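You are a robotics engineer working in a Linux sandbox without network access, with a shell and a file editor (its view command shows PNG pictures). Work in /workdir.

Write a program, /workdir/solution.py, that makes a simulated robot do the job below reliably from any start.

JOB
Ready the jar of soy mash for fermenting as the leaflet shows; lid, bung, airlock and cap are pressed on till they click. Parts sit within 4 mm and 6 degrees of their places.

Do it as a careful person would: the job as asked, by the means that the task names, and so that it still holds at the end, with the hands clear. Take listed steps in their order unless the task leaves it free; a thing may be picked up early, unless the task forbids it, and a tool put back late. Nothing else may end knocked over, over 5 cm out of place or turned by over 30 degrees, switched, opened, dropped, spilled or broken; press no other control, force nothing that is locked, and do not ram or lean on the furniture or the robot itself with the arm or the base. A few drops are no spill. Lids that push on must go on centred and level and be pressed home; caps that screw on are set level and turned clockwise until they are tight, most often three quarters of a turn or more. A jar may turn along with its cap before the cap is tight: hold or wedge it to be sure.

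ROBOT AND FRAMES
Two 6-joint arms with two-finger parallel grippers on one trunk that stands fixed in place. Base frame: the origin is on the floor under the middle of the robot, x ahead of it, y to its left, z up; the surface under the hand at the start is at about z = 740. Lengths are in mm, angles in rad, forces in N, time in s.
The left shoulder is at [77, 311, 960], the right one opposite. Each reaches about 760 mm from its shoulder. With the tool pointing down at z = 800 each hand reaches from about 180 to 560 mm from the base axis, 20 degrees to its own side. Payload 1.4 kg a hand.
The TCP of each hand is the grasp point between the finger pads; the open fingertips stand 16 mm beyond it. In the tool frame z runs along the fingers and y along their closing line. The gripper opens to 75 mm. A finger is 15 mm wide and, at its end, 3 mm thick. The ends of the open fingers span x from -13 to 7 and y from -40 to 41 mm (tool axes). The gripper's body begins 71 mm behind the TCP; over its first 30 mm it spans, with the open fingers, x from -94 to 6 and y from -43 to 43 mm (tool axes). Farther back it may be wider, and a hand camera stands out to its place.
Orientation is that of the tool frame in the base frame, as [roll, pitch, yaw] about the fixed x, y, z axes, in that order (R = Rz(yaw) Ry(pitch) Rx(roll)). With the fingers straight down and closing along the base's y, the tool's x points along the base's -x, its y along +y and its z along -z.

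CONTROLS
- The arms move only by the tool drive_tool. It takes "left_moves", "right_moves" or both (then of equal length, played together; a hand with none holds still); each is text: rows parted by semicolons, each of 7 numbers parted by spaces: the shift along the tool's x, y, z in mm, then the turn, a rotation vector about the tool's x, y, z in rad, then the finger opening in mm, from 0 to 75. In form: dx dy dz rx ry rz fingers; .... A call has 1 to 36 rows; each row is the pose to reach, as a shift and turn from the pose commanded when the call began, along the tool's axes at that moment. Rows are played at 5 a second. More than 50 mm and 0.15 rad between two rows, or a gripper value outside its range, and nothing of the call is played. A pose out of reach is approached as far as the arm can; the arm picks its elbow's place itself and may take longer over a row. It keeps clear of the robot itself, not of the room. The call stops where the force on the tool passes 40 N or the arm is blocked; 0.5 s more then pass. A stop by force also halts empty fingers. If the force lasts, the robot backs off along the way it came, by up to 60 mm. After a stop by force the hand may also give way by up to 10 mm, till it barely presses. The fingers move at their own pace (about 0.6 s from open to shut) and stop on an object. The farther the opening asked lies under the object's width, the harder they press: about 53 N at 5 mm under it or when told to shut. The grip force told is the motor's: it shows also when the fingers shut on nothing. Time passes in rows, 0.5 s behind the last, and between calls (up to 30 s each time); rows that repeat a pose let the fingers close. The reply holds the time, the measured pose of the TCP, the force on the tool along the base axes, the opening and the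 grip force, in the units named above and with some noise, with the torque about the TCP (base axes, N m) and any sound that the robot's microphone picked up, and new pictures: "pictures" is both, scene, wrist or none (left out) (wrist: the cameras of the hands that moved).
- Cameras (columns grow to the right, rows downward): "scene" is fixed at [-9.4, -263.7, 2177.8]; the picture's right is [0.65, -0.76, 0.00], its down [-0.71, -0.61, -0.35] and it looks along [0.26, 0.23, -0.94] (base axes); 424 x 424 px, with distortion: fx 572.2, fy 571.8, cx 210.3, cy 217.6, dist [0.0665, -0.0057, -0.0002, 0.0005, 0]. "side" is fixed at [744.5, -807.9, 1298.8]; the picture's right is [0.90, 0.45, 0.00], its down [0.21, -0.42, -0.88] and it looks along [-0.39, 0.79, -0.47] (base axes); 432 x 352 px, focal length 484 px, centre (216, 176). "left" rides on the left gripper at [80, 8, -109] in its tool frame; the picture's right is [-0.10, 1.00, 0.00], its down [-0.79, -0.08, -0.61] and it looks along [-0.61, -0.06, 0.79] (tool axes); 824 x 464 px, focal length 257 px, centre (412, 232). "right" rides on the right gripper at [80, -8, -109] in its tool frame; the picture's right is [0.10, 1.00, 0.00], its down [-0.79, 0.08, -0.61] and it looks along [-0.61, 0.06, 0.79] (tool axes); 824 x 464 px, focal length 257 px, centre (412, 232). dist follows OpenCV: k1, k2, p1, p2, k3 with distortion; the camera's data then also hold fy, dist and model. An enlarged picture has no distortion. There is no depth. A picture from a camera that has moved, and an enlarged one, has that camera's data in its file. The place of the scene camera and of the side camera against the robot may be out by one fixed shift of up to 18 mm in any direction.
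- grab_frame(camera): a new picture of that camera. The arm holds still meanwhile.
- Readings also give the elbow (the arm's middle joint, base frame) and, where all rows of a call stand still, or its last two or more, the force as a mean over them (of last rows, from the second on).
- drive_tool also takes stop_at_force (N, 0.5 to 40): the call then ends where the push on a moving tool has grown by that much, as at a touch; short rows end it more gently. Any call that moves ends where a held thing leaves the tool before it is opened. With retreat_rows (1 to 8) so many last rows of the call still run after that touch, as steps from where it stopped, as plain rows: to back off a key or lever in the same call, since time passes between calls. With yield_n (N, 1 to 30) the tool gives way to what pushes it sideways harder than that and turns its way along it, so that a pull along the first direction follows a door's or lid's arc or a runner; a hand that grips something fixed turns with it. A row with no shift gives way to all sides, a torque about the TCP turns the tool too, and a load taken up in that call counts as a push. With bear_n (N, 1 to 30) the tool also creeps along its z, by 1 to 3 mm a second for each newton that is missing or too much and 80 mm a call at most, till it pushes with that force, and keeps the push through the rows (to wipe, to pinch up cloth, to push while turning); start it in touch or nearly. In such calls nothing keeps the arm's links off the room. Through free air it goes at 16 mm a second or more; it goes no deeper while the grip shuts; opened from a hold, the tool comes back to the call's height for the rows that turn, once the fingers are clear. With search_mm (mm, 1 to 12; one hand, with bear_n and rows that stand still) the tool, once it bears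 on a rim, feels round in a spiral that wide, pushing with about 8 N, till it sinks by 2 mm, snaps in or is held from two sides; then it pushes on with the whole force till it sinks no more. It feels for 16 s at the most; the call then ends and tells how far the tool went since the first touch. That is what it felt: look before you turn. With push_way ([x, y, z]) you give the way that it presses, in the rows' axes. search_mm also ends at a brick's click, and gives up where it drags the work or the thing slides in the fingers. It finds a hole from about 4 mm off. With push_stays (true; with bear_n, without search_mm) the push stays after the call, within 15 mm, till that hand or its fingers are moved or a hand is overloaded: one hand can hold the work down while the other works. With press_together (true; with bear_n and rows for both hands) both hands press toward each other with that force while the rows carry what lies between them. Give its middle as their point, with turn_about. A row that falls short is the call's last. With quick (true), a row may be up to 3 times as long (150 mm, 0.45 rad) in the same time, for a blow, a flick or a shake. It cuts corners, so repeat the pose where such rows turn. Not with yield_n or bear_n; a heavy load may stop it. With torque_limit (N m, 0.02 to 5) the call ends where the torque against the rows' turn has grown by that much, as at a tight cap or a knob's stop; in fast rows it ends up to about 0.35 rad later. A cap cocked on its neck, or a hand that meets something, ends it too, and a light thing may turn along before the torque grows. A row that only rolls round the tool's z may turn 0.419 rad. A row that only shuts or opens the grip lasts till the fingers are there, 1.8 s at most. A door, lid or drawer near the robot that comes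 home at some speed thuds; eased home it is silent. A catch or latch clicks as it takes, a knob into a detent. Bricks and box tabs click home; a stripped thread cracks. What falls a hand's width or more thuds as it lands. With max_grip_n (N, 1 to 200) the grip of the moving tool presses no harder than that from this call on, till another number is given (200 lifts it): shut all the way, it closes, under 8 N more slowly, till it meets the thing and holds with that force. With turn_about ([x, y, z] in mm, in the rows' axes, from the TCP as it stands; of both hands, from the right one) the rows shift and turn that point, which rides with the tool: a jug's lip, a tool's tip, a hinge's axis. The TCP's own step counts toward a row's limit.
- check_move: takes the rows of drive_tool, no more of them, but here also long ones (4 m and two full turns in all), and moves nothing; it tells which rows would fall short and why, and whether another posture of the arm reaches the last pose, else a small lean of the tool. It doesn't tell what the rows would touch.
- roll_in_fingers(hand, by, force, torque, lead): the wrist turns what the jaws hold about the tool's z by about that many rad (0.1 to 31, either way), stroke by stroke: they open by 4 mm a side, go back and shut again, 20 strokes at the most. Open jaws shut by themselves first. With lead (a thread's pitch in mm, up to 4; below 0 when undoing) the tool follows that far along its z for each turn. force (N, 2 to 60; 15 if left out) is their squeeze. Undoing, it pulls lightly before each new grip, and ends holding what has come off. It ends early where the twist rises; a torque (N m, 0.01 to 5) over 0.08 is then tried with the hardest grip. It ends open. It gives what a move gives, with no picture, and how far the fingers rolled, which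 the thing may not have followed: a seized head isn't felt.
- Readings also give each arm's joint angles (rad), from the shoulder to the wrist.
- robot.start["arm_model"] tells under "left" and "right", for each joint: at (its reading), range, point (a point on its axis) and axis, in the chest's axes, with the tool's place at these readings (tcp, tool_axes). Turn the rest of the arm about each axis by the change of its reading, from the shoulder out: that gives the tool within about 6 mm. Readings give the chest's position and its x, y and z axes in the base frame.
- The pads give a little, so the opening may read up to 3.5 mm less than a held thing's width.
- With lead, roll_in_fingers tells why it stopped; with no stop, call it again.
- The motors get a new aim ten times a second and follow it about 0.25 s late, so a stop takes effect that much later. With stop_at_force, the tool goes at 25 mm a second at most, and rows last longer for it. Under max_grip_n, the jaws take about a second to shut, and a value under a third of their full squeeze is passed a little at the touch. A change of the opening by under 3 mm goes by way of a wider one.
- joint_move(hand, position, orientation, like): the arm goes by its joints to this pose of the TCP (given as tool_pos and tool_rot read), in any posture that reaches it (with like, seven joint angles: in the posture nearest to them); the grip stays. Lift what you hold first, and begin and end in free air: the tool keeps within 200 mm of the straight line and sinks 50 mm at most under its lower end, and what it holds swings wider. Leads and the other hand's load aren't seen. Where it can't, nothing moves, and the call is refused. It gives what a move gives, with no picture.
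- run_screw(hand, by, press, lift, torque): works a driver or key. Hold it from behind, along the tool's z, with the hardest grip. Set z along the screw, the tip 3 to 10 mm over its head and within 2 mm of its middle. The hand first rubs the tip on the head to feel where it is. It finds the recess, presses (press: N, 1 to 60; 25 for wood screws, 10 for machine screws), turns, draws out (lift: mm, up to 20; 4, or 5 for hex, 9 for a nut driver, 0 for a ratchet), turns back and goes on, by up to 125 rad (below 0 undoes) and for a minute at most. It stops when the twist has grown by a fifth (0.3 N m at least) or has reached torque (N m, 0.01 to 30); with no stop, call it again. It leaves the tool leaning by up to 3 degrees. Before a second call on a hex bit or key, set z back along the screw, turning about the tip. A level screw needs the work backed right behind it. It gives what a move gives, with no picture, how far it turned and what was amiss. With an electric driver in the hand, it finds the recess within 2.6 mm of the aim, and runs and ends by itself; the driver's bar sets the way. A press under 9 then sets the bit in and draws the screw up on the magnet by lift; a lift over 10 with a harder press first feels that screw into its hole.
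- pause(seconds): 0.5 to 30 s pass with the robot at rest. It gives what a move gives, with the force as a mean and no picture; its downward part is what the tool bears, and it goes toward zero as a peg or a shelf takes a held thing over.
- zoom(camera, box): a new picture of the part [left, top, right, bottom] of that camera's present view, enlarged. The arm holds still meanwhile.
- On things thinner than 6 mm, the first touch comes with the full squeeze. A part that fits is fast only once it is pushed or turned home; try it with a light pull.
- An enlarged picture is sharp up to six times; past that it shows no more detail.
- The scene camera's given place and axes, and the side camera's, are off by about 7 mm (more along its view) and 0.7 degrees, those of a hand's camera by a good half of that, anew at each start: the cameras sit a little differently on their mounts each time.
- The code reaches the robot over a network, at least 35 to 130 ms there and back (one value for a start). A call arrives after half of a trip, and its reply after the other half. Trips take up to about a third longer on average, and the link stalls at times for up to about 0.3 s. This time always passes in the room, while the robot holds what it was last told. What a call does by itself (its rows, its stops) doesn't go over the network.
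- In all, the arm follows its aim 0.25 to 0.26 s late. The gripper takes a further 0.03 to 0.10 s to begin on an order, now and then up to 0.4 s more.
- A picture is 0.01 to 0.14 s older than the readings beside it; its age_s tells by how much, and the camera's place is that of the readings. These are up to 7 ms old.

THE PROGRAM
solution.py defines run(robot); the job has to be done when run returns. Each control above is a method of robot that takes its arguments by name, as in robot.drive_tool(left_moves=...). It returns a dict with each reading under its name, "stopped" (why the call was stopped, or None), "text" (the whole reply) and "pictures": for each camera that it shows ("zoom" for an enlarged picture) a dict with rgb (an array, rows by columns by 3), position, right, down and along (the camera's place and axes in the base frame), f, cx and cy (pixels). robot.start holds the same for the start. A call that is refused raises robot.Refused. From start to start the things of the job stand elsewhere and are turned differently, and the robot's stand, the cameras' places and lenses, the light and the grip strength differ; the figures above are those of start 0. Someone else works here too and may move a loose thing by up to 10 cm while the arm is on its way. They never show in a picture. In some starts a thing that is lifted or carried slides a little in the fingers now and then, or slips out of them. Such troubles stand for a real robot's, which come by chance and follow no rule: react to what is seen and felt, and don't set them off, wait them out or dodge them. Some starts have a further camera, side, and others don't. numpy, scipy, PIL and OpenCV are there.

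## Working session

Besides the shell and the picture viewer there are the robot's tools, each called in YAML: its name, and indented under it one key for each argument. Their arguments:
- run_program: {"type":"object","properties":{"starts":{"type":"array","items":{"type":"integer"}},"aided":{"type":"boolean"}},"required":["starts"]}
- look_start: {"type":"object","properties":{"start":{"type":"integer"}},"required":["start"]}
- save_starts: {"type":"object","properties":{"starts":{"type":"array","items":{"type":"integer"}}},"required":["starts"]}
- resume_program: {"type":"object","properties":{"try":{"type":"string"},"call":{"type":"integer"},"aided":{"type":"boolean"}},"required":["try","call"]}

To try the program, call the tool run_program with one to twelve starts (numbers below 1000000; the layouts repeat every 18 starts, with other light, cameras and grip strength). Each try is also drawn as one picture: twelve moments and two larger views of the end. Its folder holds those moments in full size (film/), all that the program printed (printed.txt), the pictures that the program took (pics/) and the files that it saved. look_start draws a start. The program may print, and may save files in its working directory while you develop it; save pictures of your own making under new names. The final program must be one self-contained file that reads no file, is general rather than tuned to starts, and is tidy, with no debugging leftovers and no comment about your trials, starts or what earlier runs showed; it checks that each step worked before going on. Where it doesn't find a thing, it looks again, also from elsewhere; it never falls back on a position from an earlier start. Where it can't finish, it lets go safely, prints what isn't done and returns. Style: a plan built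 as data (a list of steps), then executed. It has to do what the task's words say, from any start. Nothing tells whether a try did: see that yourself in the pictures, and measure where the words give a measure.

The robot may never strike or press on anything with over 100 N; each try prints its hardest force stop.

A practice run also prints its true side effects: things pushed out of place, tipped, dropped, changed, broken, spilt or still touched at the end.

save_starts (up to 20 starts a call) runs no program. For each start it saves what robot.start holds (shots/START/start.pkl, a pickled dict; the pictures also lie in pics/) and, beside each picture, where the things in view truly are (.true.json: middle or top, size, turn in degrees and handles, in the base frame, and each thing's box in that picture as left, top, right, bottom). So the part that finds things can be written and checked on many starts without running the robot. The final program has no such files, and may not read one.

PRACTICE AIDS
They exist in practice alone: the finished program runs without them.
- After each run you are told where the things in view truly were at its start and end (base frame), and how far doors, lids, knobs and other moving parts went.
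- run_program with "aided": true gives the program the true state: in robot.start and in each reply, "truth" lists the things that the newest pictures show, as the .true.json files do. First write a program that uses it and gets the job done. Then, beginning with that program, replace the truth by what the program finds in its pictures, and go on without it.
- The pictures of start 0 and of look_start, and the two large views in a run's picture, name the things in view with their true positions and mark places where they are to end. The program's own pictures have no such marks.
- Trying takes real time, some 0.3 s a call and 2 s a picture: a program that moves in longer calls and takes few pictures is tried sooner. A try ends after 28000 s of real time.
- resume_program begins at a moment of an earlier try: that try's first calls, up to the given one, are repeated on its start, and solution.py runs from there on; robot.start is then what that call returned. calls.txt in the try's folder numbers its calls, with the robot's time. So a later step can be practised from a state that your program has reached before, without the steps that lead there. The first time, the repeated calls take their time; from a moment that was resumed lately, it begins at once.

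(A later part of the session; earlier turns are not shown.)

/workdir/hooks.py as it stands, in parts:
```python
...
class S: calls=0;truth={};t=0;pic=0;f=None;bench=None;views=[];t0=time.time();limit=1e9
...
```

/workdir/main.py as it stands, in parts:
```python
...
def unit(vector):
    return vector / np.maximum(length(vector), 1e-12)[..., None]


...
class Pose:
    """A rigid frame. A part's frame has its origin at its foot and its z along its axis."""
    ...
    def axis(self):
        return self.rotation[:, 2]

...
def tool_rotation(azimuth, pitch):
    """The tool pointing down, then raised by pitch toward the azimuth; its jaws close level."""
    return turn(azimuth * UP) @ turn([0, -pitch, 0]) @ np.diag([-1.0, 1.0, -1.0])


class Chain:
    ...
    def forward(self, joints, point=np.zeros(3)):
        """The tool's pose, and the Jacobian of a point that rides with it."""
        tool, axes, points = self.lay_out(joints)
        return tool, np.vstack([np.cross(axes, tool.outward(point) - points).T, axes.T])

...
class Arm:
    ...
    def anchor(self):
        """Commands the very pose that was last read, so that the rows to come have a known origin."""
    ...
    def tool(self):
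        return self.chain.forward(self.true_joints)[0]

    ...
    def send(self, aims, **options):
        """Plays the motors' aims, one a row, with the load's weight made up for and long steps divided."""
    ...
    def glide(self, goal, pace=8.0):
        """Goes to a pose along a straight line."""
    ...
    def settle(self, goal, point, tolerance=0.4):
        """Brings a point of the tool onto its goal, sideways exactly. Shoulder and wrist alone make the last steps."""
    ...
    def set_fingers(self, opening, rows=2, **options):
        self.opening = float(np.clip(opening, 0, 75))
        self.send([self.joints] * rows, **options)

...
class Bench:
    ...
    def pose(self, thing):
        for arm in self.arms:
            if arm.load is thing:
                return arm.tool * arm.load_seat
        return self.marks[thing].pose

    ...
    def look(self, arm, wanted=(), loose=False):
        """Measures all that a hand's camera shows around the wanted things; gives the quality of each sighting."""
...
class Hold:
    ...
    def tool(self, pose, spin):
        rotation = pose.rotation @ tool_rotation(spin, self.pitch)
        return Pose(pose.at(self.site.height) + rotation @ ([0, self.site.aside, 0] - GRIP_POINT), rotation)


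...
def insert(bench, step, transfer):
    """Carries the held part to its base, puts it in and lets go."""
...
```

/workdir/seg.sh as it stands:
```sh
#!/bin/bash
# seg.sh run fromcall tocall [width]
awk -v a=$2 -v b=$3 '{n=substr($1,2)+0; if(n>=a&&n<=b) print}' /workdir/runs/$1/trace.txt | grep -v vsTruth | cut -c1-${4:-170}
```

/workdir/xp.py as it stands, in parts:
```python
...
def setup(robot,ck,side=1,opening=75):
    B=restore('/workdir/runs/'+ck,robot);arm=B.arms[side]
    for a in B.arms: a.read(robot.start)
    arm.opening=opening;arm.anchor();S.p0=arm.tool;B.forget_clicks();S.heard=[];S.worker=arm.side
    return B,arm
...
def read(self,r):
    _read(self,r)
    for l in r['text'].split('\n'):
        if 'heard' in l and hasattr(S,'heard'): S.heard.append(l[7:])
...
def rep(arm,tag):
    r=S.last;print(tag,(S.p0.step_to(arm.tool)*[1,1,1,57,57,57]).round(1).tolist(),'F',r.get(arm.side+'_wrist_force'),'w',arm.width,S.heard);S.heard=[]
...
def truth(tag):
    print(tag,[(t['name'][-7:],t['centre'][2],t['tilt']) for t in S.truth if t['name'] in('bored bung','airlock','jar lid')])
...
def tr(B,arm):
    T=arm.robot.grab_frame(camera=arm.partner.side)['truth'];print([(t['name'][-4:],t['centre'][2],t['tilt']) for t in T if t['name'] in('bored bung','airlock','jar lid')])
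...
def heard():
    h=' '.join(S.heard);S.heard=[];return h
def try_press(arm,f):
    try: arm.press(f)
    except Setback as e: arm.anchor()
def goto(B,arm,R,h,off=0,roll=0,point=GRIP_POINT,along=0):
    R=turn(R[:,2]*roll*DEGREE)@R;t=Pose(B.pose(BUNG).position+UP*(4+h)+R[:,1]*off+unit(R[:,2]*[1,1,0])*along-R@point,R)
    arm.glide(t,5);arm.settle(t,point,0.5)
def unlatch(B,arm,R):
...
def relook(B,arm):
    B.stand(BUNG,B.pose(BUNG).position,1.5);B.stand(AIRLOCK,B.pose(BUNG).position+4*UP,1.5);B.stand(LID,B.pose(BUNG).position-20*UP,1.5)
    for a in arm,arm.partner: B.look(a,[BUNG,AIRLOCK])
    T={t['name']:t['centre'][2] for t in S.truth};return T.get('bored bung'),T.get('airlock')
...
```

resume_program:
  try: "059_start212"
  call: 311
  aided: true

```text
start 212: the program ran to its end; ended at 872 s after 145 calls; force stops 0; side effects: none; picture: runs/066_start212/film.png
truly, at the start (base frame, mm): mash jar middle [537.0, 52.0, 800.0], turned -83.0 degrees; pressing plate middle [654.0, 424.0, 770.0], turned -171.0 degrees; stoneware weight middle [473.0, 385.0, 758.0], turned -90.0 degrees; stoneware weight middle [473.0, 295.0, 758.0], turned -90.0 degrees; sealing ring middle [568.0, 215.0, 754.0], turned -90.0 degrees; airlock float middle [486.0, -388.0, 754.0], turned 24.0 degrees; dial thermometer middle [396.0, -134.0, 774.0], turned -125.0 degrees; jar lid middle [566.0, -111.0, 765.0], turned 167.0 degrees; bored bung middle [411.0, -292.0, 751.0], turned 143.0 degrees; airlock middle [368.0, -140.0, 773.0], turned 177.0 degrees; airlock cap middle [436.0, -354.0, 753.0], turned 14.0 degrees; airlock board middle [533.0, -210.0, 765.0], turned -90.0 degrees; weight board middle [533.0, 290.0, 745.0], turned -90.0 degrees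; gift box left front ear middle [273.0, -109.0, 581.0], turned to -0.0 degrees (shut 90.0, open 0.0); gift box left side middle [273.0, -7.0, 581.0], turned to 0.0 degrees (shut 90.0, open 0.0)
truly, at the end (base frame, mm): mash jar middle [537.0, 52.0, 800.0], turned -83.0 degrees; pressing plate middle [536.0, 70.0, 829.0], turned 128.0 degrees; stoneware weight middle [536.0, 69.0, 819.0], turned -125.0 degrees; stoneware weight middle [535.0, 69.0, 835.0], turned -111.0 degrees; sealing ring middle [536.0, 69.0, 844.0], turned -108.0 degrees; airlock float middle [486.0, -388.0, 754.0], turned 24.0 degrees; dial thermometer middle [396.0, -134.0, 774.0], turned -125.0 degrees; jar lid middle [535.0, 69.0, 865.0], turned 168.0 degrees; bored bung middle [535.0, 69.0, 881.0], turned 173.0 degrees; airlock middle [536.0, 69.0, 907.0], turned -175.0 degrees; airlock cap middle [436.0, -354.0, 753.0], turned 14.0 degrees; weight board middle [533.0, 290.0, 745.0], turned -90.0 degrees; jar leaflet middle [799.0, 87.0, 873.0], turned -90.0 degrees; airlock board middle [533.0, -210.0, 765.0], turned -90.0 degrees; gift box left side middle [273.0, -7.0, 581.0], turned to 0.0 degrees (shut 90.0, open 0.0); gift box left front ear middle [273.0, -109.0, 581.0], turned to -0.0 degrees (shut 90.0, open 0.0)
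truly, parts that move: gift box left front ear turns from 90 (shut) to 0 (open) degrees: -0 at the start, -0 to -0 on the way, -0 at the end; gift box left side turns from 90 (shut) to 0 (open) degrees: 0 at the start, 0 to 0 on the way, 0 at the end
ramp 33.6 34.6/0.0 34.8/0.0 34.6/0.0 
ramp 33.5 34.8/0.1 34.8/0.0 34.4/0.0 
ramp 33.4 34.1/1.7 33.7/1.4 33.8/1.2 
ramp 33.3 33.9/4.2S 33.8/4.9S 33.9/4.9S 
ramp 33.2 34.1/1.0 34.0/0.1 33.7/0.3 
ramp 33 33.5/6.1S 33.6/6.5 33.8/6.8 
ramp 32.7 33.7/1.1S 33.9/3.7S 34.2/2.8S 
ramp 32.4 33.8/6.6 32.6/57.4 33.9/7.7 
ramp 32 33.6/11.0 33.6/11.0 33.5/11.6 
G 1 48 33.9/5.9 3.1s 47.7 33.6/5.3 3.1s 47.4 33.7/6.2 3.0s 47.1 33.6/6.2 3.0s 46.8 33.7/1.0 3.0s 44 33.9/6.4 3.0s 40 33.9/6.1 2.5s 38 33.7/0.9 2.3s 
G 2 48 33.5/5.1 3.0s 47.7 33.9/6.3 3.1s 47.4 33.5/6.3 3.2s 47.1 33.7/7.0 3.2s 46.8 33.7/6.8 3.2s 44 33.9/5.3 3.0s 40 33.4/6.4 2.5s 38 33.8/6.8 2.6s 
G 4 48 33.9/7.1 3.1s 47.7 33.9/6.3 3.0s 47.4 33.8/6.8 3.1s 47.1 33.6/5.3 2.9s 46.8 33.8/6.0 3.2s 44 33.8/5.6 2.8s 40 33.7/7.1 2.6s 38 33.6/7.0 2.6s 
['33.7/6.5', '33.7/6.0', '33.7/6.7', '33.7/5.9']
['33.3/22.2', '33.5/6.2', '33.6/6.3', '33.6/6.5', '33.6/5.8']
ramp G1 33.8/5.7 33.8/6.1
ramp G1 34.1/6.0 34.1/6.1
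[(' lid', 865.0, 0), ('bung', 881.0, 0), ('lock', 907.0, 0)]
```

```bash
cd /workdir; for r in 060 061 062 063; do echo == $r; head -c 900 runs/${r}_*/printed.txt; done; ./seg.sh 059_start212 295 318 | cut -c1-200; grep -h -B3 -A1 "press 3.5" runs/05[79]_*/trace.txt | grep -E "press 3.5|press 4.5" | cut -c1-120
```

```text
== 060
G1.75 ff6.4 [0.0, 0.0, 0.0, 0.0, 0.0, 0.0] F [-0.6, 0.2, -0.9] w 33.9 []
 press3.5 [-0.1, 0.3, -1.4, -0.0, 0.1, -0.1] F [2.1, 1.5, 0.4] w 33.9 ['snap']
[(' lid', 865.0, 0), ('bung', 881.0, 0), ('lock', 905.0, 0)]
== 061
1 518.8:33.8/6.6 519.5:33.9/6.1 521.0:33.9/6.3 522.4:33.9/6.0 523.9:33.9/5.3 525.1:33.9/6.0 526.8:33.9/6.5
1.3 530.0:33.8/5.8 530.8:33.9/6.4 531.5:33.9/6.1 532.3:33.9/6.2 533.0:33.9/6.2 533.8:33.9/5.7 534.6:33.9/6.4
1.75 537.3:33.7/6.2 538.0:33.7/6.3 538.8:33.7/5.3 539.5:33.7/6.9 540.3:33.7/6.0 541.2:33.7/6.0 542.0:33.7/6.0
1 544.7:33.6/22.9 545.9:33.9/6.1 546.7:33.9/6.2 548.0:33.9/6.1 548.8:33.9/6.4 549.5:33.9/5.9 550.3:33.9/6.1
3 554.1:33.6/6.9 554.8:33.6/7.2 555.6:33.6/6.7 556.4:33.6/7.6 557.1:33.6/7.0 557.9:33.6/7.3 558.6:33.6/7.8
['time_s: 559.8']
[(' lid', 865.0, 0), ('bung', 881.0, 0), ('lock', 907.0, 0)]
G1 ff5.9 [0.0, 0.0, 0.0, 0.0, 0.0, 0.0] F [0.5, 0.3, 0.3] w 33.6 []
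 press2 [0.1, 0.0, 0.0, 0.0, -0.1, -0.0] F [-0.5, -0.6, -0.1] w 33.6 []
 press2.5 [-0.3, 0.5, -0.4, 0.1, -0.2, 0.1] F [-0.4, -0.4, 1.6] w 33.6 []
 press3 [-1.0, 1.3, -0.9, 0.1, -0.2, 0.1] F [-0.3, 0.0, 0.3] w 33.== 062
2 0.1/-0.2/h25/3.5 snap; 7.5:pop (883.0, 907.0)
== 063
G1 ff6.2 [0.0, 0.0, 0.0, 0.0, 0.0, 0.0] F [-0.7, -0.1, -0.9] w 34.0 []
 press3.5 [-0.3, 0.5, -1.0, -0.0, 0.1, -0.0] F [1.9, 1.7, 0.8] w 34.0 ['snap']
1 0 33.7 5.9 2:0.3 3:0.1 4:0.2 5:0.1 6:0.5 7:0.2 8:-15.8
1.75 0 33.7 6.2 2:-0.3 3:-0.3 4:-0.2 5:-0.2 6:-0.2 7:-0.2 8:-9.7
3 0 33.7 5.9 2:-0.1 3:-0.1 4:0.0 5:-0.1 6:0.0 7:-1.3 8:-8.1
1 33.5 34.0 1.8 2:-0.2 3:-2.0 4:-9.3
Traceback (most recent call last):
  File "solution.py", line 8, in run
    goto(B,arm,R,30);arm.set_fingers(o,8,max_grip_n=G);z=arm.tool.position[2];out=[G,o,arm.width,S.last['right_finger_force']]
                     ~~~~~~~~~~~~~~~^^^^^^^^^^^^^^^^^^
  File "/workdir/hooks.py", line 41, in g
    r=f(*a,**k)
[297 490] look L064 r airlock q0.82 d[ 0.1 -0.2  0. ]; bung q0.88 d[ 0.2 -0.2  0. ]
[298 490] look L065 l airlock q0.67 d[ 0.   0.3 -0.2]; bung q0.86 d[-0.1  0.1 -0.3]; gh post q0.92; float q0.90; ow post q0.89
[298 490]    held-vs-entry [0.3 0.  2.9 0.1 0.2]
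[299 493] dip 8.0 moved [-0.6 -0.7 -5.1] F [-3.6 -2.7 -0.2]
[300 495] dip 8.0 moved [ 0.6  0.2 -2.8] F [ 0.5 -1.1  0.8]
[301 497] dip 6.9 moved [ 0.8 -0.9 -4. ] F [-3.4 -2.4  0.3]
[301 497] lower True vs seat [ 0.7 -1.8 10.9 -0.1  0.5] F [-3.4 -2.4  0.3]
[302 498] fingers 53 -> 52.4 tool [524.9  66.7 939. ] F [2.  1.5 0.7]
[304 501] fingers 75 -> 74.9 tool [524.1  66.9 978.3] F [-1.3 -0.4 -0.4]
[305 501] look L066 r airlock q0.84 d[-0.1 -0.3 -3.1]; bung q0.76 d[ 0.1 -0.2 -0. ]
[306 501] look L067 l airlock q0.74 d[-0.5 -0.3 -0.9]; bung q0.67 d[-0.1 -0.1 -0.1]; gh post q0.91; float q0.90; ow post q0.89
[306 501] CHECK airlock (15.5,) True [-0.6 -0.4  1.4 -0.5  1.1]
[308 509] look L068 r airlock q0.81 d[ 0.1 -0.3 -0.5]; bung q0.77 d[ 0.1 -0.1 -0.1]
[310 514] settle n=1 [ 0.6  0.   0.8 -0.5  0.8  0.2]
[311 516] fingers 48 -> 47.9 tool [523.8  64.9 896. ] F [ 1.1  0.7 -0.5]
[312 518] fingers 0 -> 33.8 tool [524.3  64.6 896. ] F [-0.2  0.8  0.1]
[313 522] CALL drive_tool None ['heard: snap, pop']
[313 522] press 3.5 moved [-0.7 -0.  -1.2] F [1.7 1.  0.1] clicked True
[314 523] fingers 48 -> 47.8 tool [523.4  64.7 894.6] F [ 1.7  0.7 -0.6]
[316 525] settle n=1 [ 0.1 -0.  -0.5 -0.3  0.6  0.4]
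[317 526] fingers 48 -> 47.8 tool [524.   65.2 897. ] F [ 1.2 -0.2 -0.7]
[318 529] fingers 0 -> 33.8 tool [523.8  65.4 896.9] F [1.4 0.5 0.8]
[340 560] press 3.5 moved [-0.4  0.2 -1.5] F [-2.3 -0.9 -0.5] clicked True
[319 564] press 3.5 moved [ 0.2 -0.4 -1. ] F [ 1.1 -0.4  0.1] clicked True
[328 539] press 3.5 moved [-0.5  0.2 -1.3] F [0.6 1.  1.8] clicked True
[300 504] press 3.5 moved [ 0.   0.1 -1. ] F [0.8 1.1 0.2] clicked True
[342 626] press 3.5 moved [ 0.3 -0.  -0.8] F [ 0.   1.4 -0.1] clicked True
[312 543] press 3.5 moved [ 0.1 -0.5 -1.2] F [ 0.7  0.7 -1.2] clicked True
[297 506] press 3.5 moved [-0.3  0.4 -1.1] F [ 0.  -0.1  0.3] clicked True
[308 538] press 3.5 moved [ 0.1 -0.3 -1. ] F [0.9 2.3 0. ] clicked True
[274 498] press 3.5 moved [-0.5 -0.1 -1.1] F [1.4 0.  0. ] clicked True
[284 491] press 3.5 moved [ 0.  -0.4 -1. ] F [1.4 0.6 0. ] clicked True
[351 600] press 3.5 moved [-0.  -0.3 -1.4] F [ 1.6  0.9 -0.2] clicked True
[307 505] press 3.5 moved [-0.4  0.7 -1.1] F [ 0.5  1.2 -0.6] clicked True
[375 630] press 3.5 moved [-0.4 -0.4 -1.1] F [0.7 1.2 0.4] clicked True
[313 522] press 3.5 moved [-0.7 -0.  -1.2] F [1.7 1.  0.1] clicked True
```

```bash
cd /workdir; grep -h -E "grip|^[0-9.]+$" runs/05[345]_*/printed.txt | cut -c1-150 | head -20; cat > solution.py <<'E'
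import sys
sys.path.insert(0,'/workdir')
from xp import *
def run(robot):
    B,arm=setup(robot,'059_start212/ck7.pkl',opening=48);R=tool_rotation(np.arctan2(*arm.tool.axis[1::-1]),85*DEGREE)
    def d(os,**k):
        r=arm.robot.drive_tool(right_moves=';'.join('0 0 0 0 0 0 %.3f'%o for o in os),**k);arm.read(r)
        return '%.1f%s'%(r['right_finger_force'],'S' if r['stopped'] else '')
    rng=np.random.default_rng(0)
    for G in 1,1.5:
        out=['before G',G]
        for w in 48,46,44,42,40,38:
            d([w]*4,max_grip_n=G);out+=[d([0]*2)+'>'+d([0]*2)]
        print(*out,heard())
    for G in 1,1.2,1.5:
        out=['G',G]
        for w in np.arange(35,41,0.3):
            d([w]*3);out+=['%.1f:'%w+d([0]*6,max_grip_n=G)]
        print(*out,heard())
    d([48]*3);tr(B,arm)
E
```

```text
grip [0.0, 0.0, 0.0, 0.0, 0.0, 0.0] F [1.2, 0.3, 0.3] w 33.7 []
2.6
grip [0.0, 0.0, 0.0, 0.0, 0.0, 0.0] F [2.6, 2.5, 0.4] w 33.2 []
2.9
grip [-0.2, -0.5, -1.4, -0.1, 0.4, -0.1] F [0.3, 0.0, 0.5] w 34.8 []
```

resume_program:
  try: "059_start212"
  call: 311
  aided: true

```text
start 212: the program ran to its end; ended at 788 s after 159 calls; force stops 0; side effects: none; picture: runs/067_start212/film.png
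truly, at the start (base frame, mm): mash jar middle [537.0, 52.0, 800.0], turned -83.0 degrees; pressing plate middle [654.0, 424.0, 770.0], turned -171.0 degrees; stoneware weight middle [473.0, 385.0, 758.0], turned -90.0 degrees; stoneware weight middle [473.0, 295.0, 758.0], turned -90.0 degrees; sealing ring middle [568.0, 215.0, 754.0], turned -90.0 degrees; airlock float middle [486.0, -388.0, 754.0], turned 24.0 degrees; dial thermometer middle [396.0, -134.0, 774.0], turned -125.0 degrees; jar lid middle [566.0, -111.0, 765.0], turned 167.0 degrees; bored bung middle [411.0, -292.0, 751.0], turned 143.0 degrees; airlock middle [368.0, -140.0, 773.0], turned 177.0 degrees; airlock cap middle [436.0, -354.0, 753.0], turned 14.0 degrees; airlock board middle [533.0, -210.0, 765.0], turned -90.0 degrees; weight board middle [533.0, 290.0, 745.0], turned -90.0 degrees; gift box left front ear middle [273.0, -109.0, 581.0], turned to -0.0 degrees (shut 90.0, open 0.0); gift box left side middle [273.0, -7.0, 581.0], turned to 0.0 degrees (shut 90.0, open 0.0)
truly, at the end (base frame, mm): mash jar middle [537.0, 52.0, 800.0], turned -83.0 degrees; pressing plate middle [536.0, 70.0, 829.0], turned 128.0 degrees; stoneware weight middle [536.0, 69.0, 819.0], turned -125.0 degrees; stoneware weight middle [535.0, 69.0, 835.0], turned -111.0 degrees; sealing ring middle [536.0, 69.0, 844.0], turned -108.0 degrees; airlock float middle [486.0, -388.0, 754.0], turned 24.0 degrees; dial thermometer middle [396.0, -134.0, 774.0], turned -125.0 degrees; jar lid middle [535.0, 69.0, 865.0], turned 168.0 degrees; bored bung middle [535.0, 69.0, 881.0], turned 173.0 degrees; airlock middle [536.0, 69.0, 907.0], turned -175.0 degrees; airlock cap middle [436.0, -354.0, 753.0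], turned 14.0 degrees; weight board middle [533.0, 290.0, 745.0], turned -90.0 degrees; jar leaflet middle [799.0, 87.0, 873.0], turned -90.0 degrees; airlock board middle [533.0, -210.0, 765.0], turned -90.0 degrees; gift box left side middle [273.0, -7.0, 581.0], turned to 0.0 degrees (shut 90.0, open 0.0); gift box left front ear middle [273.0, -109.0, 581.0], turned to -0.0 degrees (shut 90.0, open 0.0)
truly, parts that move: gift box left front ear turns from 90 (shut) to 0 (open) degrees: -0 at the start, -0 to -0 on the way, -0 at the end; gift box left side turns from 90 (shut) to 0 (open) degrees: 0 at the start, 0 to 0 on the way, 0 at the end
before G 1 5.9>6.0 5.6>6.0 6.4>5.8 1.1>0.8 5.3>5.5 1.0>1.5 
before G 1.5 6.1>6.4 6.1>6.4 5.8>6.3 5.5>6.4 5.5>6.2 5.8>5.9 
G 1 35.0:5.7 35.3:5.8 35.6:1.0 35.9:5.0 36.2:5.7 36.5:6.2 36.8:5.7 37.1:5.5 37.4:0.9 37.7:5.7 38.0:6.0 38.3:6.2 38.6:6.6 38.9:6.3 39.2:6.1 39.5:6.1 39.8:0.5 40.1:5.2 40.4:6.0 40.7:6.0 
G 1.2 35.0:6.3 35.3:6.6 35.6:6.0 35.9:6.0 36.2:6.2 36.5:6.4 36.8:5.4 37.1:5.7 37.4:1.8 37.7:6.0 38.0:6.3 38.3:0.5 38.6:5.8 38.9:5.9 39.2:6.3 39.5:6.1 39.8:1.3 40.1:6.0 40.4:5.9 40.7:6.3 
G 1.5 35.0:6.0 35.3:5.9 35.6:6.0 35.9:6.3 36.2:6.3 36.5:3.0 36.8:6.0 37.1:5.9 37.4:6.0 37.7:6.1 38.0:6.0 38.3:6.3 38.6:6.0 38.9:5.3 39.2:6.3 39.5:6.1 39.8:5.9 40.1:6.3 40.4:6.2 40.7:6.5 
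[(' lid', 865.0, 0), ('bung', 881.0, 0), ('lock', 907.0, 0)]
```

```bash
cd /workdir; ls runs/051_*; cat runs/051_*/printed.txt | cut -c1-200; cat runs/051_*/solution.py 2>/dev/null | cut -c1-260; for f in runs/05[79]_*/trace.txt; do awk '/STEP 5/,/STEP 6/' $f | grep " press " | awk '{printf "%s ", $4} END {printf "| "}'; done; echo; cat runs/050_*/printed.txt | cut -c1-200;  cat runs/049_*/printed.txt | cut -c1-200
```

```text
L066.jpg
L066.pkl
L067.jpg
L067.pkl
L068.jpg
L068.pkl
L069.jpg
L069.pkl
L070.jpg
L070.pkl
L071.jpg
L071.pkl
L072.jpg
L072.pkl
L073.jpg
L073.pkl
L074.jpg
L074.pkl
calls.txt
film
film.png
kicks.txt
pics
printed.txt
solution.py
trace.txt
over [-0.4, -0.1, -1.4, -0.0, 0.4, 0.2] F [1.6, 0.4, 0.0] w 0.2 []
dip [-0.3, -0.3, -4.0, -0.1, 0.6, 0.2] F [-4.5, -1.9, 0.4] w 0.2 []
press4 [0.3, -0.5, -4.8, -0.2, 0.6, 0.1] F [0.0, -0.7, 0.6] w 0.2 ['snap, pop']
up [0.9, -1.4, 29.1, -0.3, 0.8, 0.1] F [-5.1, -4.0, -1.9] w 74.9 []
grip [0.0, 0.0, 0.0, 0.0, 0.0, 0.0] F [-1.2, 0.2, -0.3] w 32.6 []
lifted [-1.3, -0.5, 9.2, -0.3, 0.4, 0.1] F [-0.3, -0.7, -1.0] w 32.6 []
released [-1.5, -0.4, 51.8, -0.2, 0.2, 0.1] F [-2.2, -2.5, -1.7] w 74.6 []
over [-0.3, -0.5, 0.4, 0.3, -0.0, 0.1] F [-3.9, -2.6, -1.6] w 0.0 []
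dip [-0.2, -0.6, -4.5, 0.0, 0.3, 0.2] F [-5.0, -4.4, 0.4] w 0.0 []
press7 [0.6, -2.1, -2.6, -0.0, 0.2, -0.1] F [0.1, -0.1, -0.3] w 0.0 []
up [-0.2, -1.9, 33.2, -0.1, 0.2, 0.1] F [0.1, -0.8, -0.9] w 75.3 []
home [('jar lid', 865.0, 0), ('ed bung', 881.0, 0), ('airlock', 905.0, 0)]
calls 340
[('bung', [-0.1, -0.3, 19.3]), ('airlock', [-0.3, -0.4, 21.5]), ('lid', [0.0, 0.0, 0.0])]
at2.5 [0.2, -0.3, 0.1, -0.2, 0.1, 0.4] F [0.4, 0.8, -0.1] w 45.9 []
pinch [-0.0, 0.1, 0.4, -0.2, 0.1, 0.6] F [-0.1, 1.2, 0.6] w 0.1 ['thud']
press5 [-0.2, 0.8, -1.5, -0.3, 0.3, 0.6] F [1.2, -0.3, -0.8] w 0.1 []
press10 [-0.4, 0.5, -1.2, -0.4, 0.3, 0.7] F [1.2, 1.3, 1.4] w 0.1 []
open [-0.2, 0.3, -1.0, -0.4, 0.3, 0.7] F [1.3, 0.0, 0.3] w 45.8 []
after [('jar lid', 865.0, 0), ('ed bung', 757.0, 90), ('airlock', 757.0, 90)]
at1.5 [-1.5, -1.6, 0.3, -0.4, 0.2, 0.4] F [0.8, -0.4, -0.9] w 45.8 []
pinch [-1.3, -1.8, 0.2, -0.3, 0.3, 0.4] F [0.0, 1.0, -1.1] w 0.2 []
press5 [-1.3, -2.0, 0.1, -0.4, 0.2, 0.3] F [0.0, -0.3, 0.1] w 0.2 []
press10 [-1.1, -2.5, -0.3, -0.4, 0.0, 0.4] F [0.3, -0.3, 0.5] w 0.2 []
open [-0.9, -2.6, -0.5, -0.4, 0.0, 0.3] F [-0.7, 0.0, -0.1] w 45.8 []
after [('jar lid', 865.0, 0), ('ed bung', 757.0, 90), ('airlock', 757.0, 90)]
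at0.7 [-2.2, -1.8, 0.7, -0.4, 0.0, 0.8] F [0.2, -0.7, -0.3] w 45.8 []
pinch [-2.1, -2.0, 1.0, -0.3, -0.0, 0.8] F [0.4, 0.4, 0.4] w 0.3 []
press5 [-1.5, -2.4, 0.4, -0.3, -0.1, 0.7] F [0.1, -0.7, 0.8] w 0.3 []
press10 [-1.9, -1.9, 0.5, -0.3, -0.2, 0.8] F [0.0, 0.0, -0.6] w 0.3 []
open [-2.2, -1.8, 1.0, -0.3, -0.3, 0.8] F [0.7, -0.4, 0.0] w 46.1 []
after [('jar lid', 865.0, 0), ('ed bung', 757.0, 90), ('airlock', 757.0, 90)]
back [-34.1, -24.5, 5.9, -0.1, 0.4, 0.1] F [-0.5, -0.7, -0.2] w 46.1 []
import sys,os
os.environ['OMP_NUM_THREADS']='1'
sys.path.insert(0,'/workdir')
from xp import *
def run(robot):
    B,arm=setup(robot,'047_start189/ck7.pkl')
    centre_press(B,arm,forces=(4,6));out_in(B,arm)
    centre_press(B,arm,forces=(7,));see(B,arm,'home')
    print('calls',S.calls)
    R=tool_rotation(36*DEGREE,90*DEGREE)
    def tool(s,h): return Pose(B.pose(BUNG).at(10+h)-R@(FINGERTIP+[0,0,s]),R)
    B.move(arm,tool(60,15));arm.set_fingers(46);arm.glide(tool(25,6));seen(B,arm,[BUNG,AIRLOCK,LID])
    arm.glide(tool(9,4),4)
    for h in 2.5,1.5,0.7:
        S.p0=tool(9,h)
        for k in range(8):
            t,J=arm.chain.forward(arm.true_joints,FINGERTIP);miss=S.p0.outward(FINGERTIP)-t.outward(FINGERTIP)
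            if abs(miss[2])<0.4 and abs(miss@R[:,1])<0.6: break
            step=np.zeros(6);step[3:5]=np.linalg.lstsq(J[:3,3:5],miss,rcond=None)[0];step*=abs(step)>1.2e-3;arm.kick(arm.joints+step,step)
        rep(arm,'at%g'%h);arm.set_fingers(0);rep(arm,'pinch');B.look(arm.partner,[BUNG])
        for f in 5,10:
            arm.press(f);rep(arm,'press%g'%f)
            if B.clicked: break
        arm.set_fingers(46);rep(arm,'open');see(B,arm,'after')
        if B.clicked: break
    arm.glide(tool(50,10));rep(arm,'back')
| 4 | 4 | 4 | 4 | 4 | 4 | 4 | 4 | 4 | 4 | 4 | 4 | 4 | 
over [-0.2, 0.0, -2.0, -0.1, 0.2, 0.1] F [3.7, 3.0, 1.5] w 0.2 []
dip [-0.0, -0.3, -3.8, -0.2, 0.4, 0.1] F [-2.8, -2.5, 0.3] w 0.2 []
press4 [0.4, -0.3, -3.9, -0.2, 0.2, 0.0] F [2.3, 1.7, 1.3] w 0.2 ['snap']
up [0.9, -1.5, 31.8, -0.1, 0.1, -0.1] F [0.6, 2.4, 1.7] w 74.8 []
airlock pressed [('jar lid', 865.0, 0), ('ed bung', 881.0, 0), ('airlock', 905.0, 0)]
grip [0.0, 0.0, 0.0, 0.0, 0.0, 0.0] F [-0.4, -0.1, 0.7] w 32.9 []
gripped [('jar lid', 865.0, 0), ('ed bung', 881.0, 0), ('airlock', 905.0, 0)]
lifted [-0.6, 0.0, 4.5, -0.2, 0.2, 0.0] F [-0.7, 0.1, 0.2] w 32.7 ['pop']
lifted [('jar lid', 865.0, 0), ('ed bung', 886.0, 0), ('airlock', 910.0, 0)]
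released [-1.0, -0.6, 46.9, -0.0, 0.1, 0.0] F [0.7, -0.3, -0.2] w 74.6 []
released [('jar lid', 865.0, 0), ('ed bung', 883.0, 0), ('airlock', 907.0, 0)]
over [0.5, 0.1, -1.0, 0.1, 0.0, 0.1] F [2.1, 1.8, 0.5] w 0.0 []
dip [0.3, 0.4, -4.1, -0.0, 0.2, 0.1] F [-4.2, -3.0, -0.1] w 0.0 []
press7 [0.6, 0.5, -4.7, -0.0, 0.2, 0.0] F [-3.1, -2.9, -2.0] w 0.0 []
up [0.4, -0.9, 29.3, -0.1, 0.3, 0.0] F [1.9, 2.2, 1.4] w 74.8 []
pressed 7 [('jar lid', 865.0, 0), ('ed bung', 881.0, 0), ('airlock', 905.0, 0)]
grip [0.0, 0.0, 0.0, 0.0, 0.0, 0.0] F [-0.1, 0.1, 1.2] w 33.0 []
gripped [('jar lid', 865.0, 0), ('ed bung', 881.0, 0), ('airlock', 905.0, 0)]
lifted [-0.1, -0.6, 6.5, -0.2, 0.2, -0.2] F [-1.9, -0.6, -0.9] w 33.0 []
lifted [('jar lid', 865.0, 0), ('ed bung', 888.0, 0), ('airlock', 912.0, 0)]
released [0.7, -1.2, 47.2, -0.1, 0.0, -0.2] F [0.1, 0.6, 0.3] w 74.6 []
released [('jar lid', 865.0, 0), ('ed bung', 883.0, 0), ('airlock', 907.0, 0)]
pressed [('jar lid', 865.0, 0), ('ed bung', 757.0, 90), ('airlock', 757.0, 90)]
grip [0.0, 0.0, 0.0, 0.0, 0.0, 0.0] F [4.0, 3.3, 1.9] w 0.0 []
lifted [-1.5, -1.7, 19.2, 0.2, -0.5, 0.2] F [1.3, 1.0, 0.1] w 0.0 []
lifted [('jar lid', 865.0, 0), ('ed bung', 757.0, 90), ('airlock', 757.0, 90)]
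```

```bash
cd /workdir
cat >> xp.py <<'E'
def make_popped(B,arm,R):
    for k in range(4):
        if k: goto(B,arm,R,25)
        arm.set_fingers(0,8,max_grip_n=2);try_press(arm,3.5);a=heard();arm.set_fingers(48)
        u=unlatch(B,arm,R);z=relook(B,arm);print('pop try',a,u,z)
        if z[0] and z[0]>=882: return True
def shove(arm,F,point=FINGERTIP,hold=3,keep=False):
    j=arm.joints.copy();push=arm.chain.forward(arm.true_joints,point)[1][:3].T@F/arm.STIFFNESS;slip=np.sign(push)*arm.FRICTION*0.7*(abs(push)>0.01)
    try: arm.send([j+push*s+slip for s in list(np.linspace(0,1,8))+[1]*hold]+([] if keep else [j+push*s for s in (0.7,0.4,0.1)]+[j]*2))
    except Setback as e: print(e);arm.anchor()
E
cat > solution.py <<'E'
import sys
sys.path.insert(0,'/workdir')
from xp import *
def run(robot):
    B,arm=setup(robot,'059_start212/ck7.pkl',opening=48);R=tool_rotation(np.arctan2(*arm.tool.axis[1::-1]),85*DEGREE)
    if not make_popped(B,arm,R): return
    goto(B,arm,R,27);arm.set_fingers(0,6,max_grip_n=25);S.p0=arm.tool
    for f in 5,9,13:
        try_press(arm,f);rep(arm,'A%g'%f)
    arm.set_fingers(48);print(relook(B,arm),heard())
    way=unit(R[:,2]*[1,1,0]);lid=B.pose(BUNG).position+10*UP
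    def at(s,h):
        t=Pose(lid+h*UP-way*s-R@FINGERTIP,R);arm.glide(t,4);arm.settle(t,FINGERTIP,0.6);S.p0=t
    at(35,12);arm.set_fingers(0,3,max_grip_n=200);at(28,4);at(19,3);rep(arm,'before')
    for side,down in (2,0),(3,2),(4,3.5),(4,5):
        shove(arm,way*side-UP*down);rep(arm,'B%g/%g'%(side,down))
    at(35,12);tr(B,arm)
E
```

```text
(no output)
```

resume_program:
  try: "059_start212"
  call: 311
  aided: true

```text
start 212: the program ran to its end; ended at 584 s after 37 calls; force stops 0; side effects: none; picture: runs/068_start212/film.png
truly, at the start (base frame, mm): mash jar middle [537.0, 52.0, 800.0], turned -83.0 degrees; pressing plate middle [654.0, 424.0, 770.0], turned -171.0 degrees; stoneware weight middle [473.0, 385.0, 758.0], turned -90.0 degrees; stoneware weight middle [473.0, 295.0, 758.0], turned -90.0 degrees; sealing ring middle [568.0, 215.0, 754.0], turned -90.0 degrees; airlock float middle [486.0, -388.0, 754.0], turned 24.0 degrees; dial thermometer middle [396.0, -134.0, 774.0], turned -125.0 degrees; jar lid middle [566.0, -111.0, 765.0], turned 167.0 degrees; bored bung middle [411.0, -292.0, 751.0], turned 143.0 degrees; airlock middle [368.0, -140.0, 773.0], turned 177.0 degrees; airlock cap middle [436.0, -354.0, 753.0], turned 14.0 degrees; airlock board middle [533.0, -210.0, 765.0], turned -90.0 degrees; weight board middle [533.0, 290.0, 745.0], turned -90.0 degrees; gift box left front ear middle [273.0, -109.0, 581.0], turned to -0.0 degrees (shut 90.0, open 0.0); gift box left side middle [273.0, -7.0, 581.0], turned to 0.0 degrees (shut 90.0, open 0.0)
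truly, at the end (base frame, mm): mash jar middle [538.0, 52.0, 800.0], turned -84.0 degrees; pressing plate middle [536.0, 70.0, 829.0], turned 128.0 degrees; stoneware weight middle [536.0, 70.0, 819.0], turned -125.0 degrees; stoneware weight middle [536.0, 70.0, 835.0], turned -111.0 degrees; sealing ring middle [536.0, 69.0, 844.0], turned -108.0 degrees; airlock float middle [486.0, -388.0, 754.0], turned 24.0 degrees; dial thermometer middle [396.0, -134.0, 774.0], turned -125.0 degrees; jar lid middle [536.0, 69.0, 865.0], turned 168.0 degrees; bored bung middle [536.0, 70.0, 881.0], turned 173.0 degrees; airlock middle [536.0, 70.0, 905.0], turned -175.0 degrees; airlock cap middle [436.0, -354.0, 753.0], turned 14.0 degrees; weight board middle [533.0, 290.0, 745.0], turned -90.0 degrees; airlock board middle [533.0, -210.0, 765.0], turned -90.0 degrees; jar leaflet middle [799.0, 87.0, 873.0], turned -90.0 degrees; gift box left side middle [273.0, -7.0, 581.0], turned to 0.0 degrees (shut 90.0, open 0.0); gift box left front ear middle [273.0, -109.0, 581.0], turned to -0.0 degrees (shut 90.0, open 0.0)
truly, parts that move: gift box left front ear turns from 90 (shut) to 0 (open) degrees: -0 at the start, -0 to -0 on the way, -0 at the end; gift box left side turns from 90 (shut) to 0 (open) degrees: 0 at the start, 0 to 0 on the way, 0 at the end
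pop try snap 7.5:pop (883.0, 907.0)
A5 [-0.4, 0.4, -1.1, -0.1, 0.2, 0.0] F [-0.7, -0.6, -1.0] w 33.4 []
A9 [-0.5, 0.7, -1.3, -0.1, 0.1, 0.0] F [-0.6, -1.2, 0.2] w 33.4 []
A13 [-0.2, 0.3, -1.3, 0.0, 0.1, -0.0] F [-0.1, 0.0, 0.4] w 33.4 []
(881.0, 905.0) 
before [0.1, -0.1, 0.4, 0.0, -0.1, 0.2] F [0.1, -0.5, -0.6] w 0.0 []
B2/0 [0.3, -0.2, 0.8, 0.1, -0.2, 0.2] F [0.0, 0.1, -0.2] w 0.0 []
B3/2 [-0.2, -0.2, -1.5, -0.1, 0.1, 0.2] F [-0.8, 0.2, 0.5] w 0.0 []
B4/3.5 [-0.1, 0.2, -1.7, -0.0, 0.1, 0.2] F [0.5, 0.1, 0.5] w 0.0 []
B4/5 [-0.1, 0.2, -1.7, -0.0, 0.1, 0.2] F [0.7, -0.2, -0.5] w 0.0 []
[(' lid', 865.0, 0), ('bung', 881.0, 0), ('lock', 905.0, 0)]
```

```bash
cd /workdir; cat > solution.py <<'E'
import sys
sys.path.insert(0,'/workdir')
from xp import *
def run(robot):
    B,arm=setup(robot,'059_start212/ck7.pkl',opening=48);R=tool_rotation(np.arctan2(*arm.tool.axis[1::-1]),85*DEGREE)
    if not make_popped(B,arm,R): return
    way=unit(R[:,2]*[1,1,0]);lid=B.pose(BUNG).position*[1,1,0]+UP*(B.pose(BUNG).position[2]+8)
    def at(s,h):
        t=Pose(lid+h*UP-way*s-R@FINGERTIP,R);arm.glide(t,4);arm.settle(t,FINGERTIP,0.6);S.p0=t
    at(35,12);arm.set_fingers(0,3,max_grip_n=200);at(28,5);at(18,4.5);rep(arm,'before');B.look(arm.partner,[BUNG])
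    j=arm.joints.copy()
    for side,down in (3,0),(3.5,2),(4,3.5),(4.5,5),(4.5,7):
        push=arm.chain.forward(arm.true_joints,FINGERTIP)[1][:3].T@(way*side-UP*down)/arm.STIFFNESS
        last=aim if down else j;aim=j+push+(down>0)*arm.SHOULDER*arm.FRICTION
        try: arm.send(list(np.linspace(last,aim,6))+[aim])
        except Setback as e: print(e);arm.anchor()
        rep(arm,'B%g/%g'%(side,down));B.look(arm.partner,[BUNG]);truth('')
    arm.send([arm.joints]*3)
    at(35,12);tr(B,arm);print(heard())
E
```

```text
(no output)
```

resume_program:
  try: "059_start212"
  call: 311
  aided: true

```text
start 212: the program ran to its end; ended at 592 s after 53 calls; force stops 0; side effects: none; picture: runs/069_start212/film.png
truly, at the start (base frame, mm): mash jar middle [537.0, 52.0, 800.0], turned -83.0 degrees; pressing plate middle [654.0, 424.0, 770.0], turned -171.0 degrees; stoneware weight middle [473.0, 385.0, 758.0], turned -90.0 degrees; stoneware weight middle [473.0, 295.0, 758.0], turned -90.0 degrees; sealing ring middle [568.0, 215.0, 754.0], turned -90.0 degrees; airlock float middle [486.0, -388.0, 754.0], turned 24.0 degrees; dial thermometer middle [396.0, -134.0, 774.0], turned -125.0 degrees; jar lid middle [566.0, -111.0, 765.0], turned 167.0 degrees; bored bung middle [411.0, -292.0, 751.0], turned 143.0 degrees; airlock middle [368.0, -140.0, 773.0], turned 177.0 degrees; airlock cap middle [436.0, -354.0, 753.0], turned 14.0 degrees; airlock board middle [533.0, -210.0, 765.0], turned -90.0 degrees; weight board middle [533.0, 290.0, 745.0], turned -90.0 degrees; gift box left front ear middle [273.0, -109.0, 581.0], turned to -0.0 degrees (shut 90.0, open 0.0); gift box left side middle [273.0, -7.0, 581.0], turned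 to 0.0 degrees (shut 90.0, open 0.0)
truly, at the end (base frame, mm): mash jar middle [538.0, 53.0, 800.0], turned -83.0 degrees; pressing plate middle [536.0, 70.0, 829.0], turned 128.0 degrees; stoneware weight middle [536.0, 70.0, 819.0], turned -125.0 degrees; stoneware weight middle [536.0, 70.0, 835.0], turned -111.0 degrees; sealing ring middle [536.0, 69.0, 844.0], turned -108.0 degrees; airlock float middle [486.0, -388.0, 754.0], turned 24.0 degrees; dial thermometer middle [396.0, -134.0, 774.0], turned -125.0 degrees; jar lid middle [536.0, 69.0, 865.0], turned 168.0 degrees; bored bung middle [536.0, 69.0, 883.0], turned 178.0 degrees; airlock middle [319.0, -179.0, 757.0], turned 152.0 degrees; airlock cap middle [436.0, -354.0, 753.0], turned 14.0 degrees; weight board middle [533.0, 290.0, 745.0], turned -90.0 degrees; airlock board middle [533.0, -210.0, 765.0], turned -90.0 degrees; jar leaflet middle [799.0, 87.0, 873.0], turned -90.0 degrees; gift box left side middle [273.0, -7.0, 581.0], turned to 0.0 degrees (shut 90.0, open 0.0); gift box left front ear middle [273.0, -109.0, 581.0], turned to -0.0 degrees (shut 90.0, open 0.0)
truly, parts that move: gift box left front ear turns from 90 (shut) to 0 (open) degrees: -0 at the start, -0 to -0 on the way, -0 at the end; gift box left side turns from 90 (shut) to 0 (open) degrees: 0 at the start, 0 to 0 on the way, 0 at the end
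pop try snap 8.2:pop (881.0, 907.0)
pop try snap 8.2:pop, popthud (883.0, 757.0)
before [-0.7, -0.4, -2.2, 0.7, -1.0, 0.5] F [0.3, -0.4, 1.9] w 0.0 []
B3/0 [-0.6, 1.1, 1.2, 1.1, -1.6, 0.5] F [-1.1, -1.4, -0.6] w 0.0 []
 [('jar lid', 865.0, 0), ('ed bung', 883.0, 0), ('airlock', 757.0, 90)]
B3.5/2 [-1.6, 1.2, -3.2, 0.8, -1.1, 0.7] F [-2.3, -1.8, 3.4] w 0.0 []
 [('jar lid', 865.0, 0), ('ed bung', 883.0, 0), ('airlock', 757.0, 90)]
B4/3.5 [-1.9, 1.0, -3.8, 0.7, -1.1, 0.6] F [-1.5, -1.6, 3.3] w 0.0 []
 [('jar lid', 865.0, 0), ('ed bung', 883.0, 0), ('airlock', 757.0, 90)]
B4.5/5 [-2.2, 1.1, -4.8, 0.7, -1.0, 0.8] F [-2.1, -2.5, 5.6] w 0.0 []
 [('jar lid', 865.0, 0), ('ed bung', 883.0, 0), ('airlock', 757.0, 90)]
B4.5/7 [-2.0, 0.8, -5.6, 0.5, -0.9, 0.8] F [-2.7, -2.2, 6.6] w 0.0 []
 [('jar lid', 865.0, 0), ('ed bung', 883.0, 0), ('airlock', 757.0, 90)]
[(' lid', 865.0, 0), ('bung', 883.0, 0), ('lock', 757.0, 90)]
```

```bash
cd /workdir; cat t15.py | head -30; cat t16.py; grep -E "survey|SETBACK" runs/059_start212/trace.txt | cut -c1-130 | head -40; ls runs/*/S*.pkl | wc -l
```

```text
import sys,os,glob,pickle,time
from ld import *
def load_view(p):
    d=pickle.load(open(p,'rb'));v=View.__new__(View)
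    v.rgb=cv2.imdecode(d['rgb'],1);v.size=np.array(v.rgb.shape[1::-1]);v.focal=d['f'];v.centre=d['c'];v.pose=d['pose'];v.screens=[];return v,d
if __name__=='__main__':
  SE=[67.5,72.5,88.5,100.5,110,130,132,162,188]
  for p in sorted(glob.glob('runs/02[345]_*/S*.pkl')):
    v,d=load_view(p)
    if not d['done']: continue
    s=Survey(v);s.find_boards()
    seats={JAR:0,**{st.part:h for st,h in zip(PLAN[:d['done']],SE)}}
    shape=Shape(*[o+[0,h] for t,h in seats.items() for o in t.shape.outlines if not t.clear])
    lk=np.maximum(JAR.colour.likeness(s.tints),WHITE.likeness(s.tints))
    t0=time.time();m=s.search(shape,lk,[0],TABLE+4.5);t1=time.time()
    T=[rough(t).position for t in d['truth'] if t['name']=='mash jar']
    pos=v.at_height(v.project(m.pose.at(100))[0],840)
    s.strike(GLASS,Pose(np.r_[pos[:2],740]));m2=s.search(shape,lk,[0],TABLE+4.5)
    print(p[5:],d['done'],'q%.2f'%m.quality,pos[:2]-T[0][:2] if T else pos,'z%.0f'%m.pose.position[2],'second q%.2f'%m2.quality,m2.pose.position,'%.1fs'%(t1-t0))
from t15 import *
SE=[67.5,72.5,88.5,100.5,110,130,132,162,188]
ims=[]
for p in sorted(glob.glob('runs/02[345]_*/S*.pkl')):
    v,d=load_view(p)
    s=Survey(v);s.find_boards()
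    seats={JAR:0,**{st.part:h for st,h in zip(PLAN[:d['done']],SE)}}
    shape=Shape(*[o+[0,h] for t,h in seats.items() for o in t.shape.outlines if not t.clear])
    l=s.search(LID.shape,LID.colour.likeness(s.tints),[0])
    if d['done']<5 and l.quality>.8: s.strike(LID.shape,l.pose)
    lk=np.max([t.colour.likeness(s.tints) for t in seats if t.shape.radius>25],0)
    m=s.search(shape,lk,[0],.02)
    T=[rough(t).position for t in d['truth'] if t['name']=='mash jar']
    pos=v.at_height(v.project(m.pose.at(shape.middle))[0],740+shape.middle)
    lj=fit_edges(v,LID.shape,Pose(v.at_height(v.project(m.pose.at(73))[0],750)),30,.3)
    print(p[5:],d['done'],'lid q%.2f'%l.quality,'lid-on-jar q%.2f'%lj.quality,'jar q%.2f'%m.quality,pos[:2]-T[0][:2] if T else pos,'z%.0f'%m.pose.position[2])
    if d['done']: ims.append(crop(v,draw(v,[(shape,m.pose)]),m.pose.at(80),110,230))
sheet(ims,cols=8,rot=False)
[18 9] survey S001 missing []
[418 734] SETBACK the thermometer is not where it was
[436 749] survey S088 missing ['thermometer']
[449 781] survey S093 missing []
[453 796] SETBACK the thermometer is not where it was
[471 810] survey S096 missing []
[473 819] SETBACK the thermometer is not where it was
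[491 829] survey S098 missing ['thermometer']
[504 864] survey S103 missing []
[508 878] SETBACK the thermometer is not where it was
[526 891] survey S106 missing []
[528 899] SETBACK the thermometer is not where it was
[546 909] survey S108 missing ['thermometer']
[559 944] survey S113 missing []
[569 969] SETBACK the fingers missed the thermometer
[589 983] survey S116 missing []
[591 992] SETBACK the thermometer is not where it was
[609 1003] survey S118 missing ['thermometer']
[622 1038] survey S123 missing []
[624 1046] SETBACK the thermometer is not where it was
182
```

View /workdir/runs/059_start212/S088.jpg

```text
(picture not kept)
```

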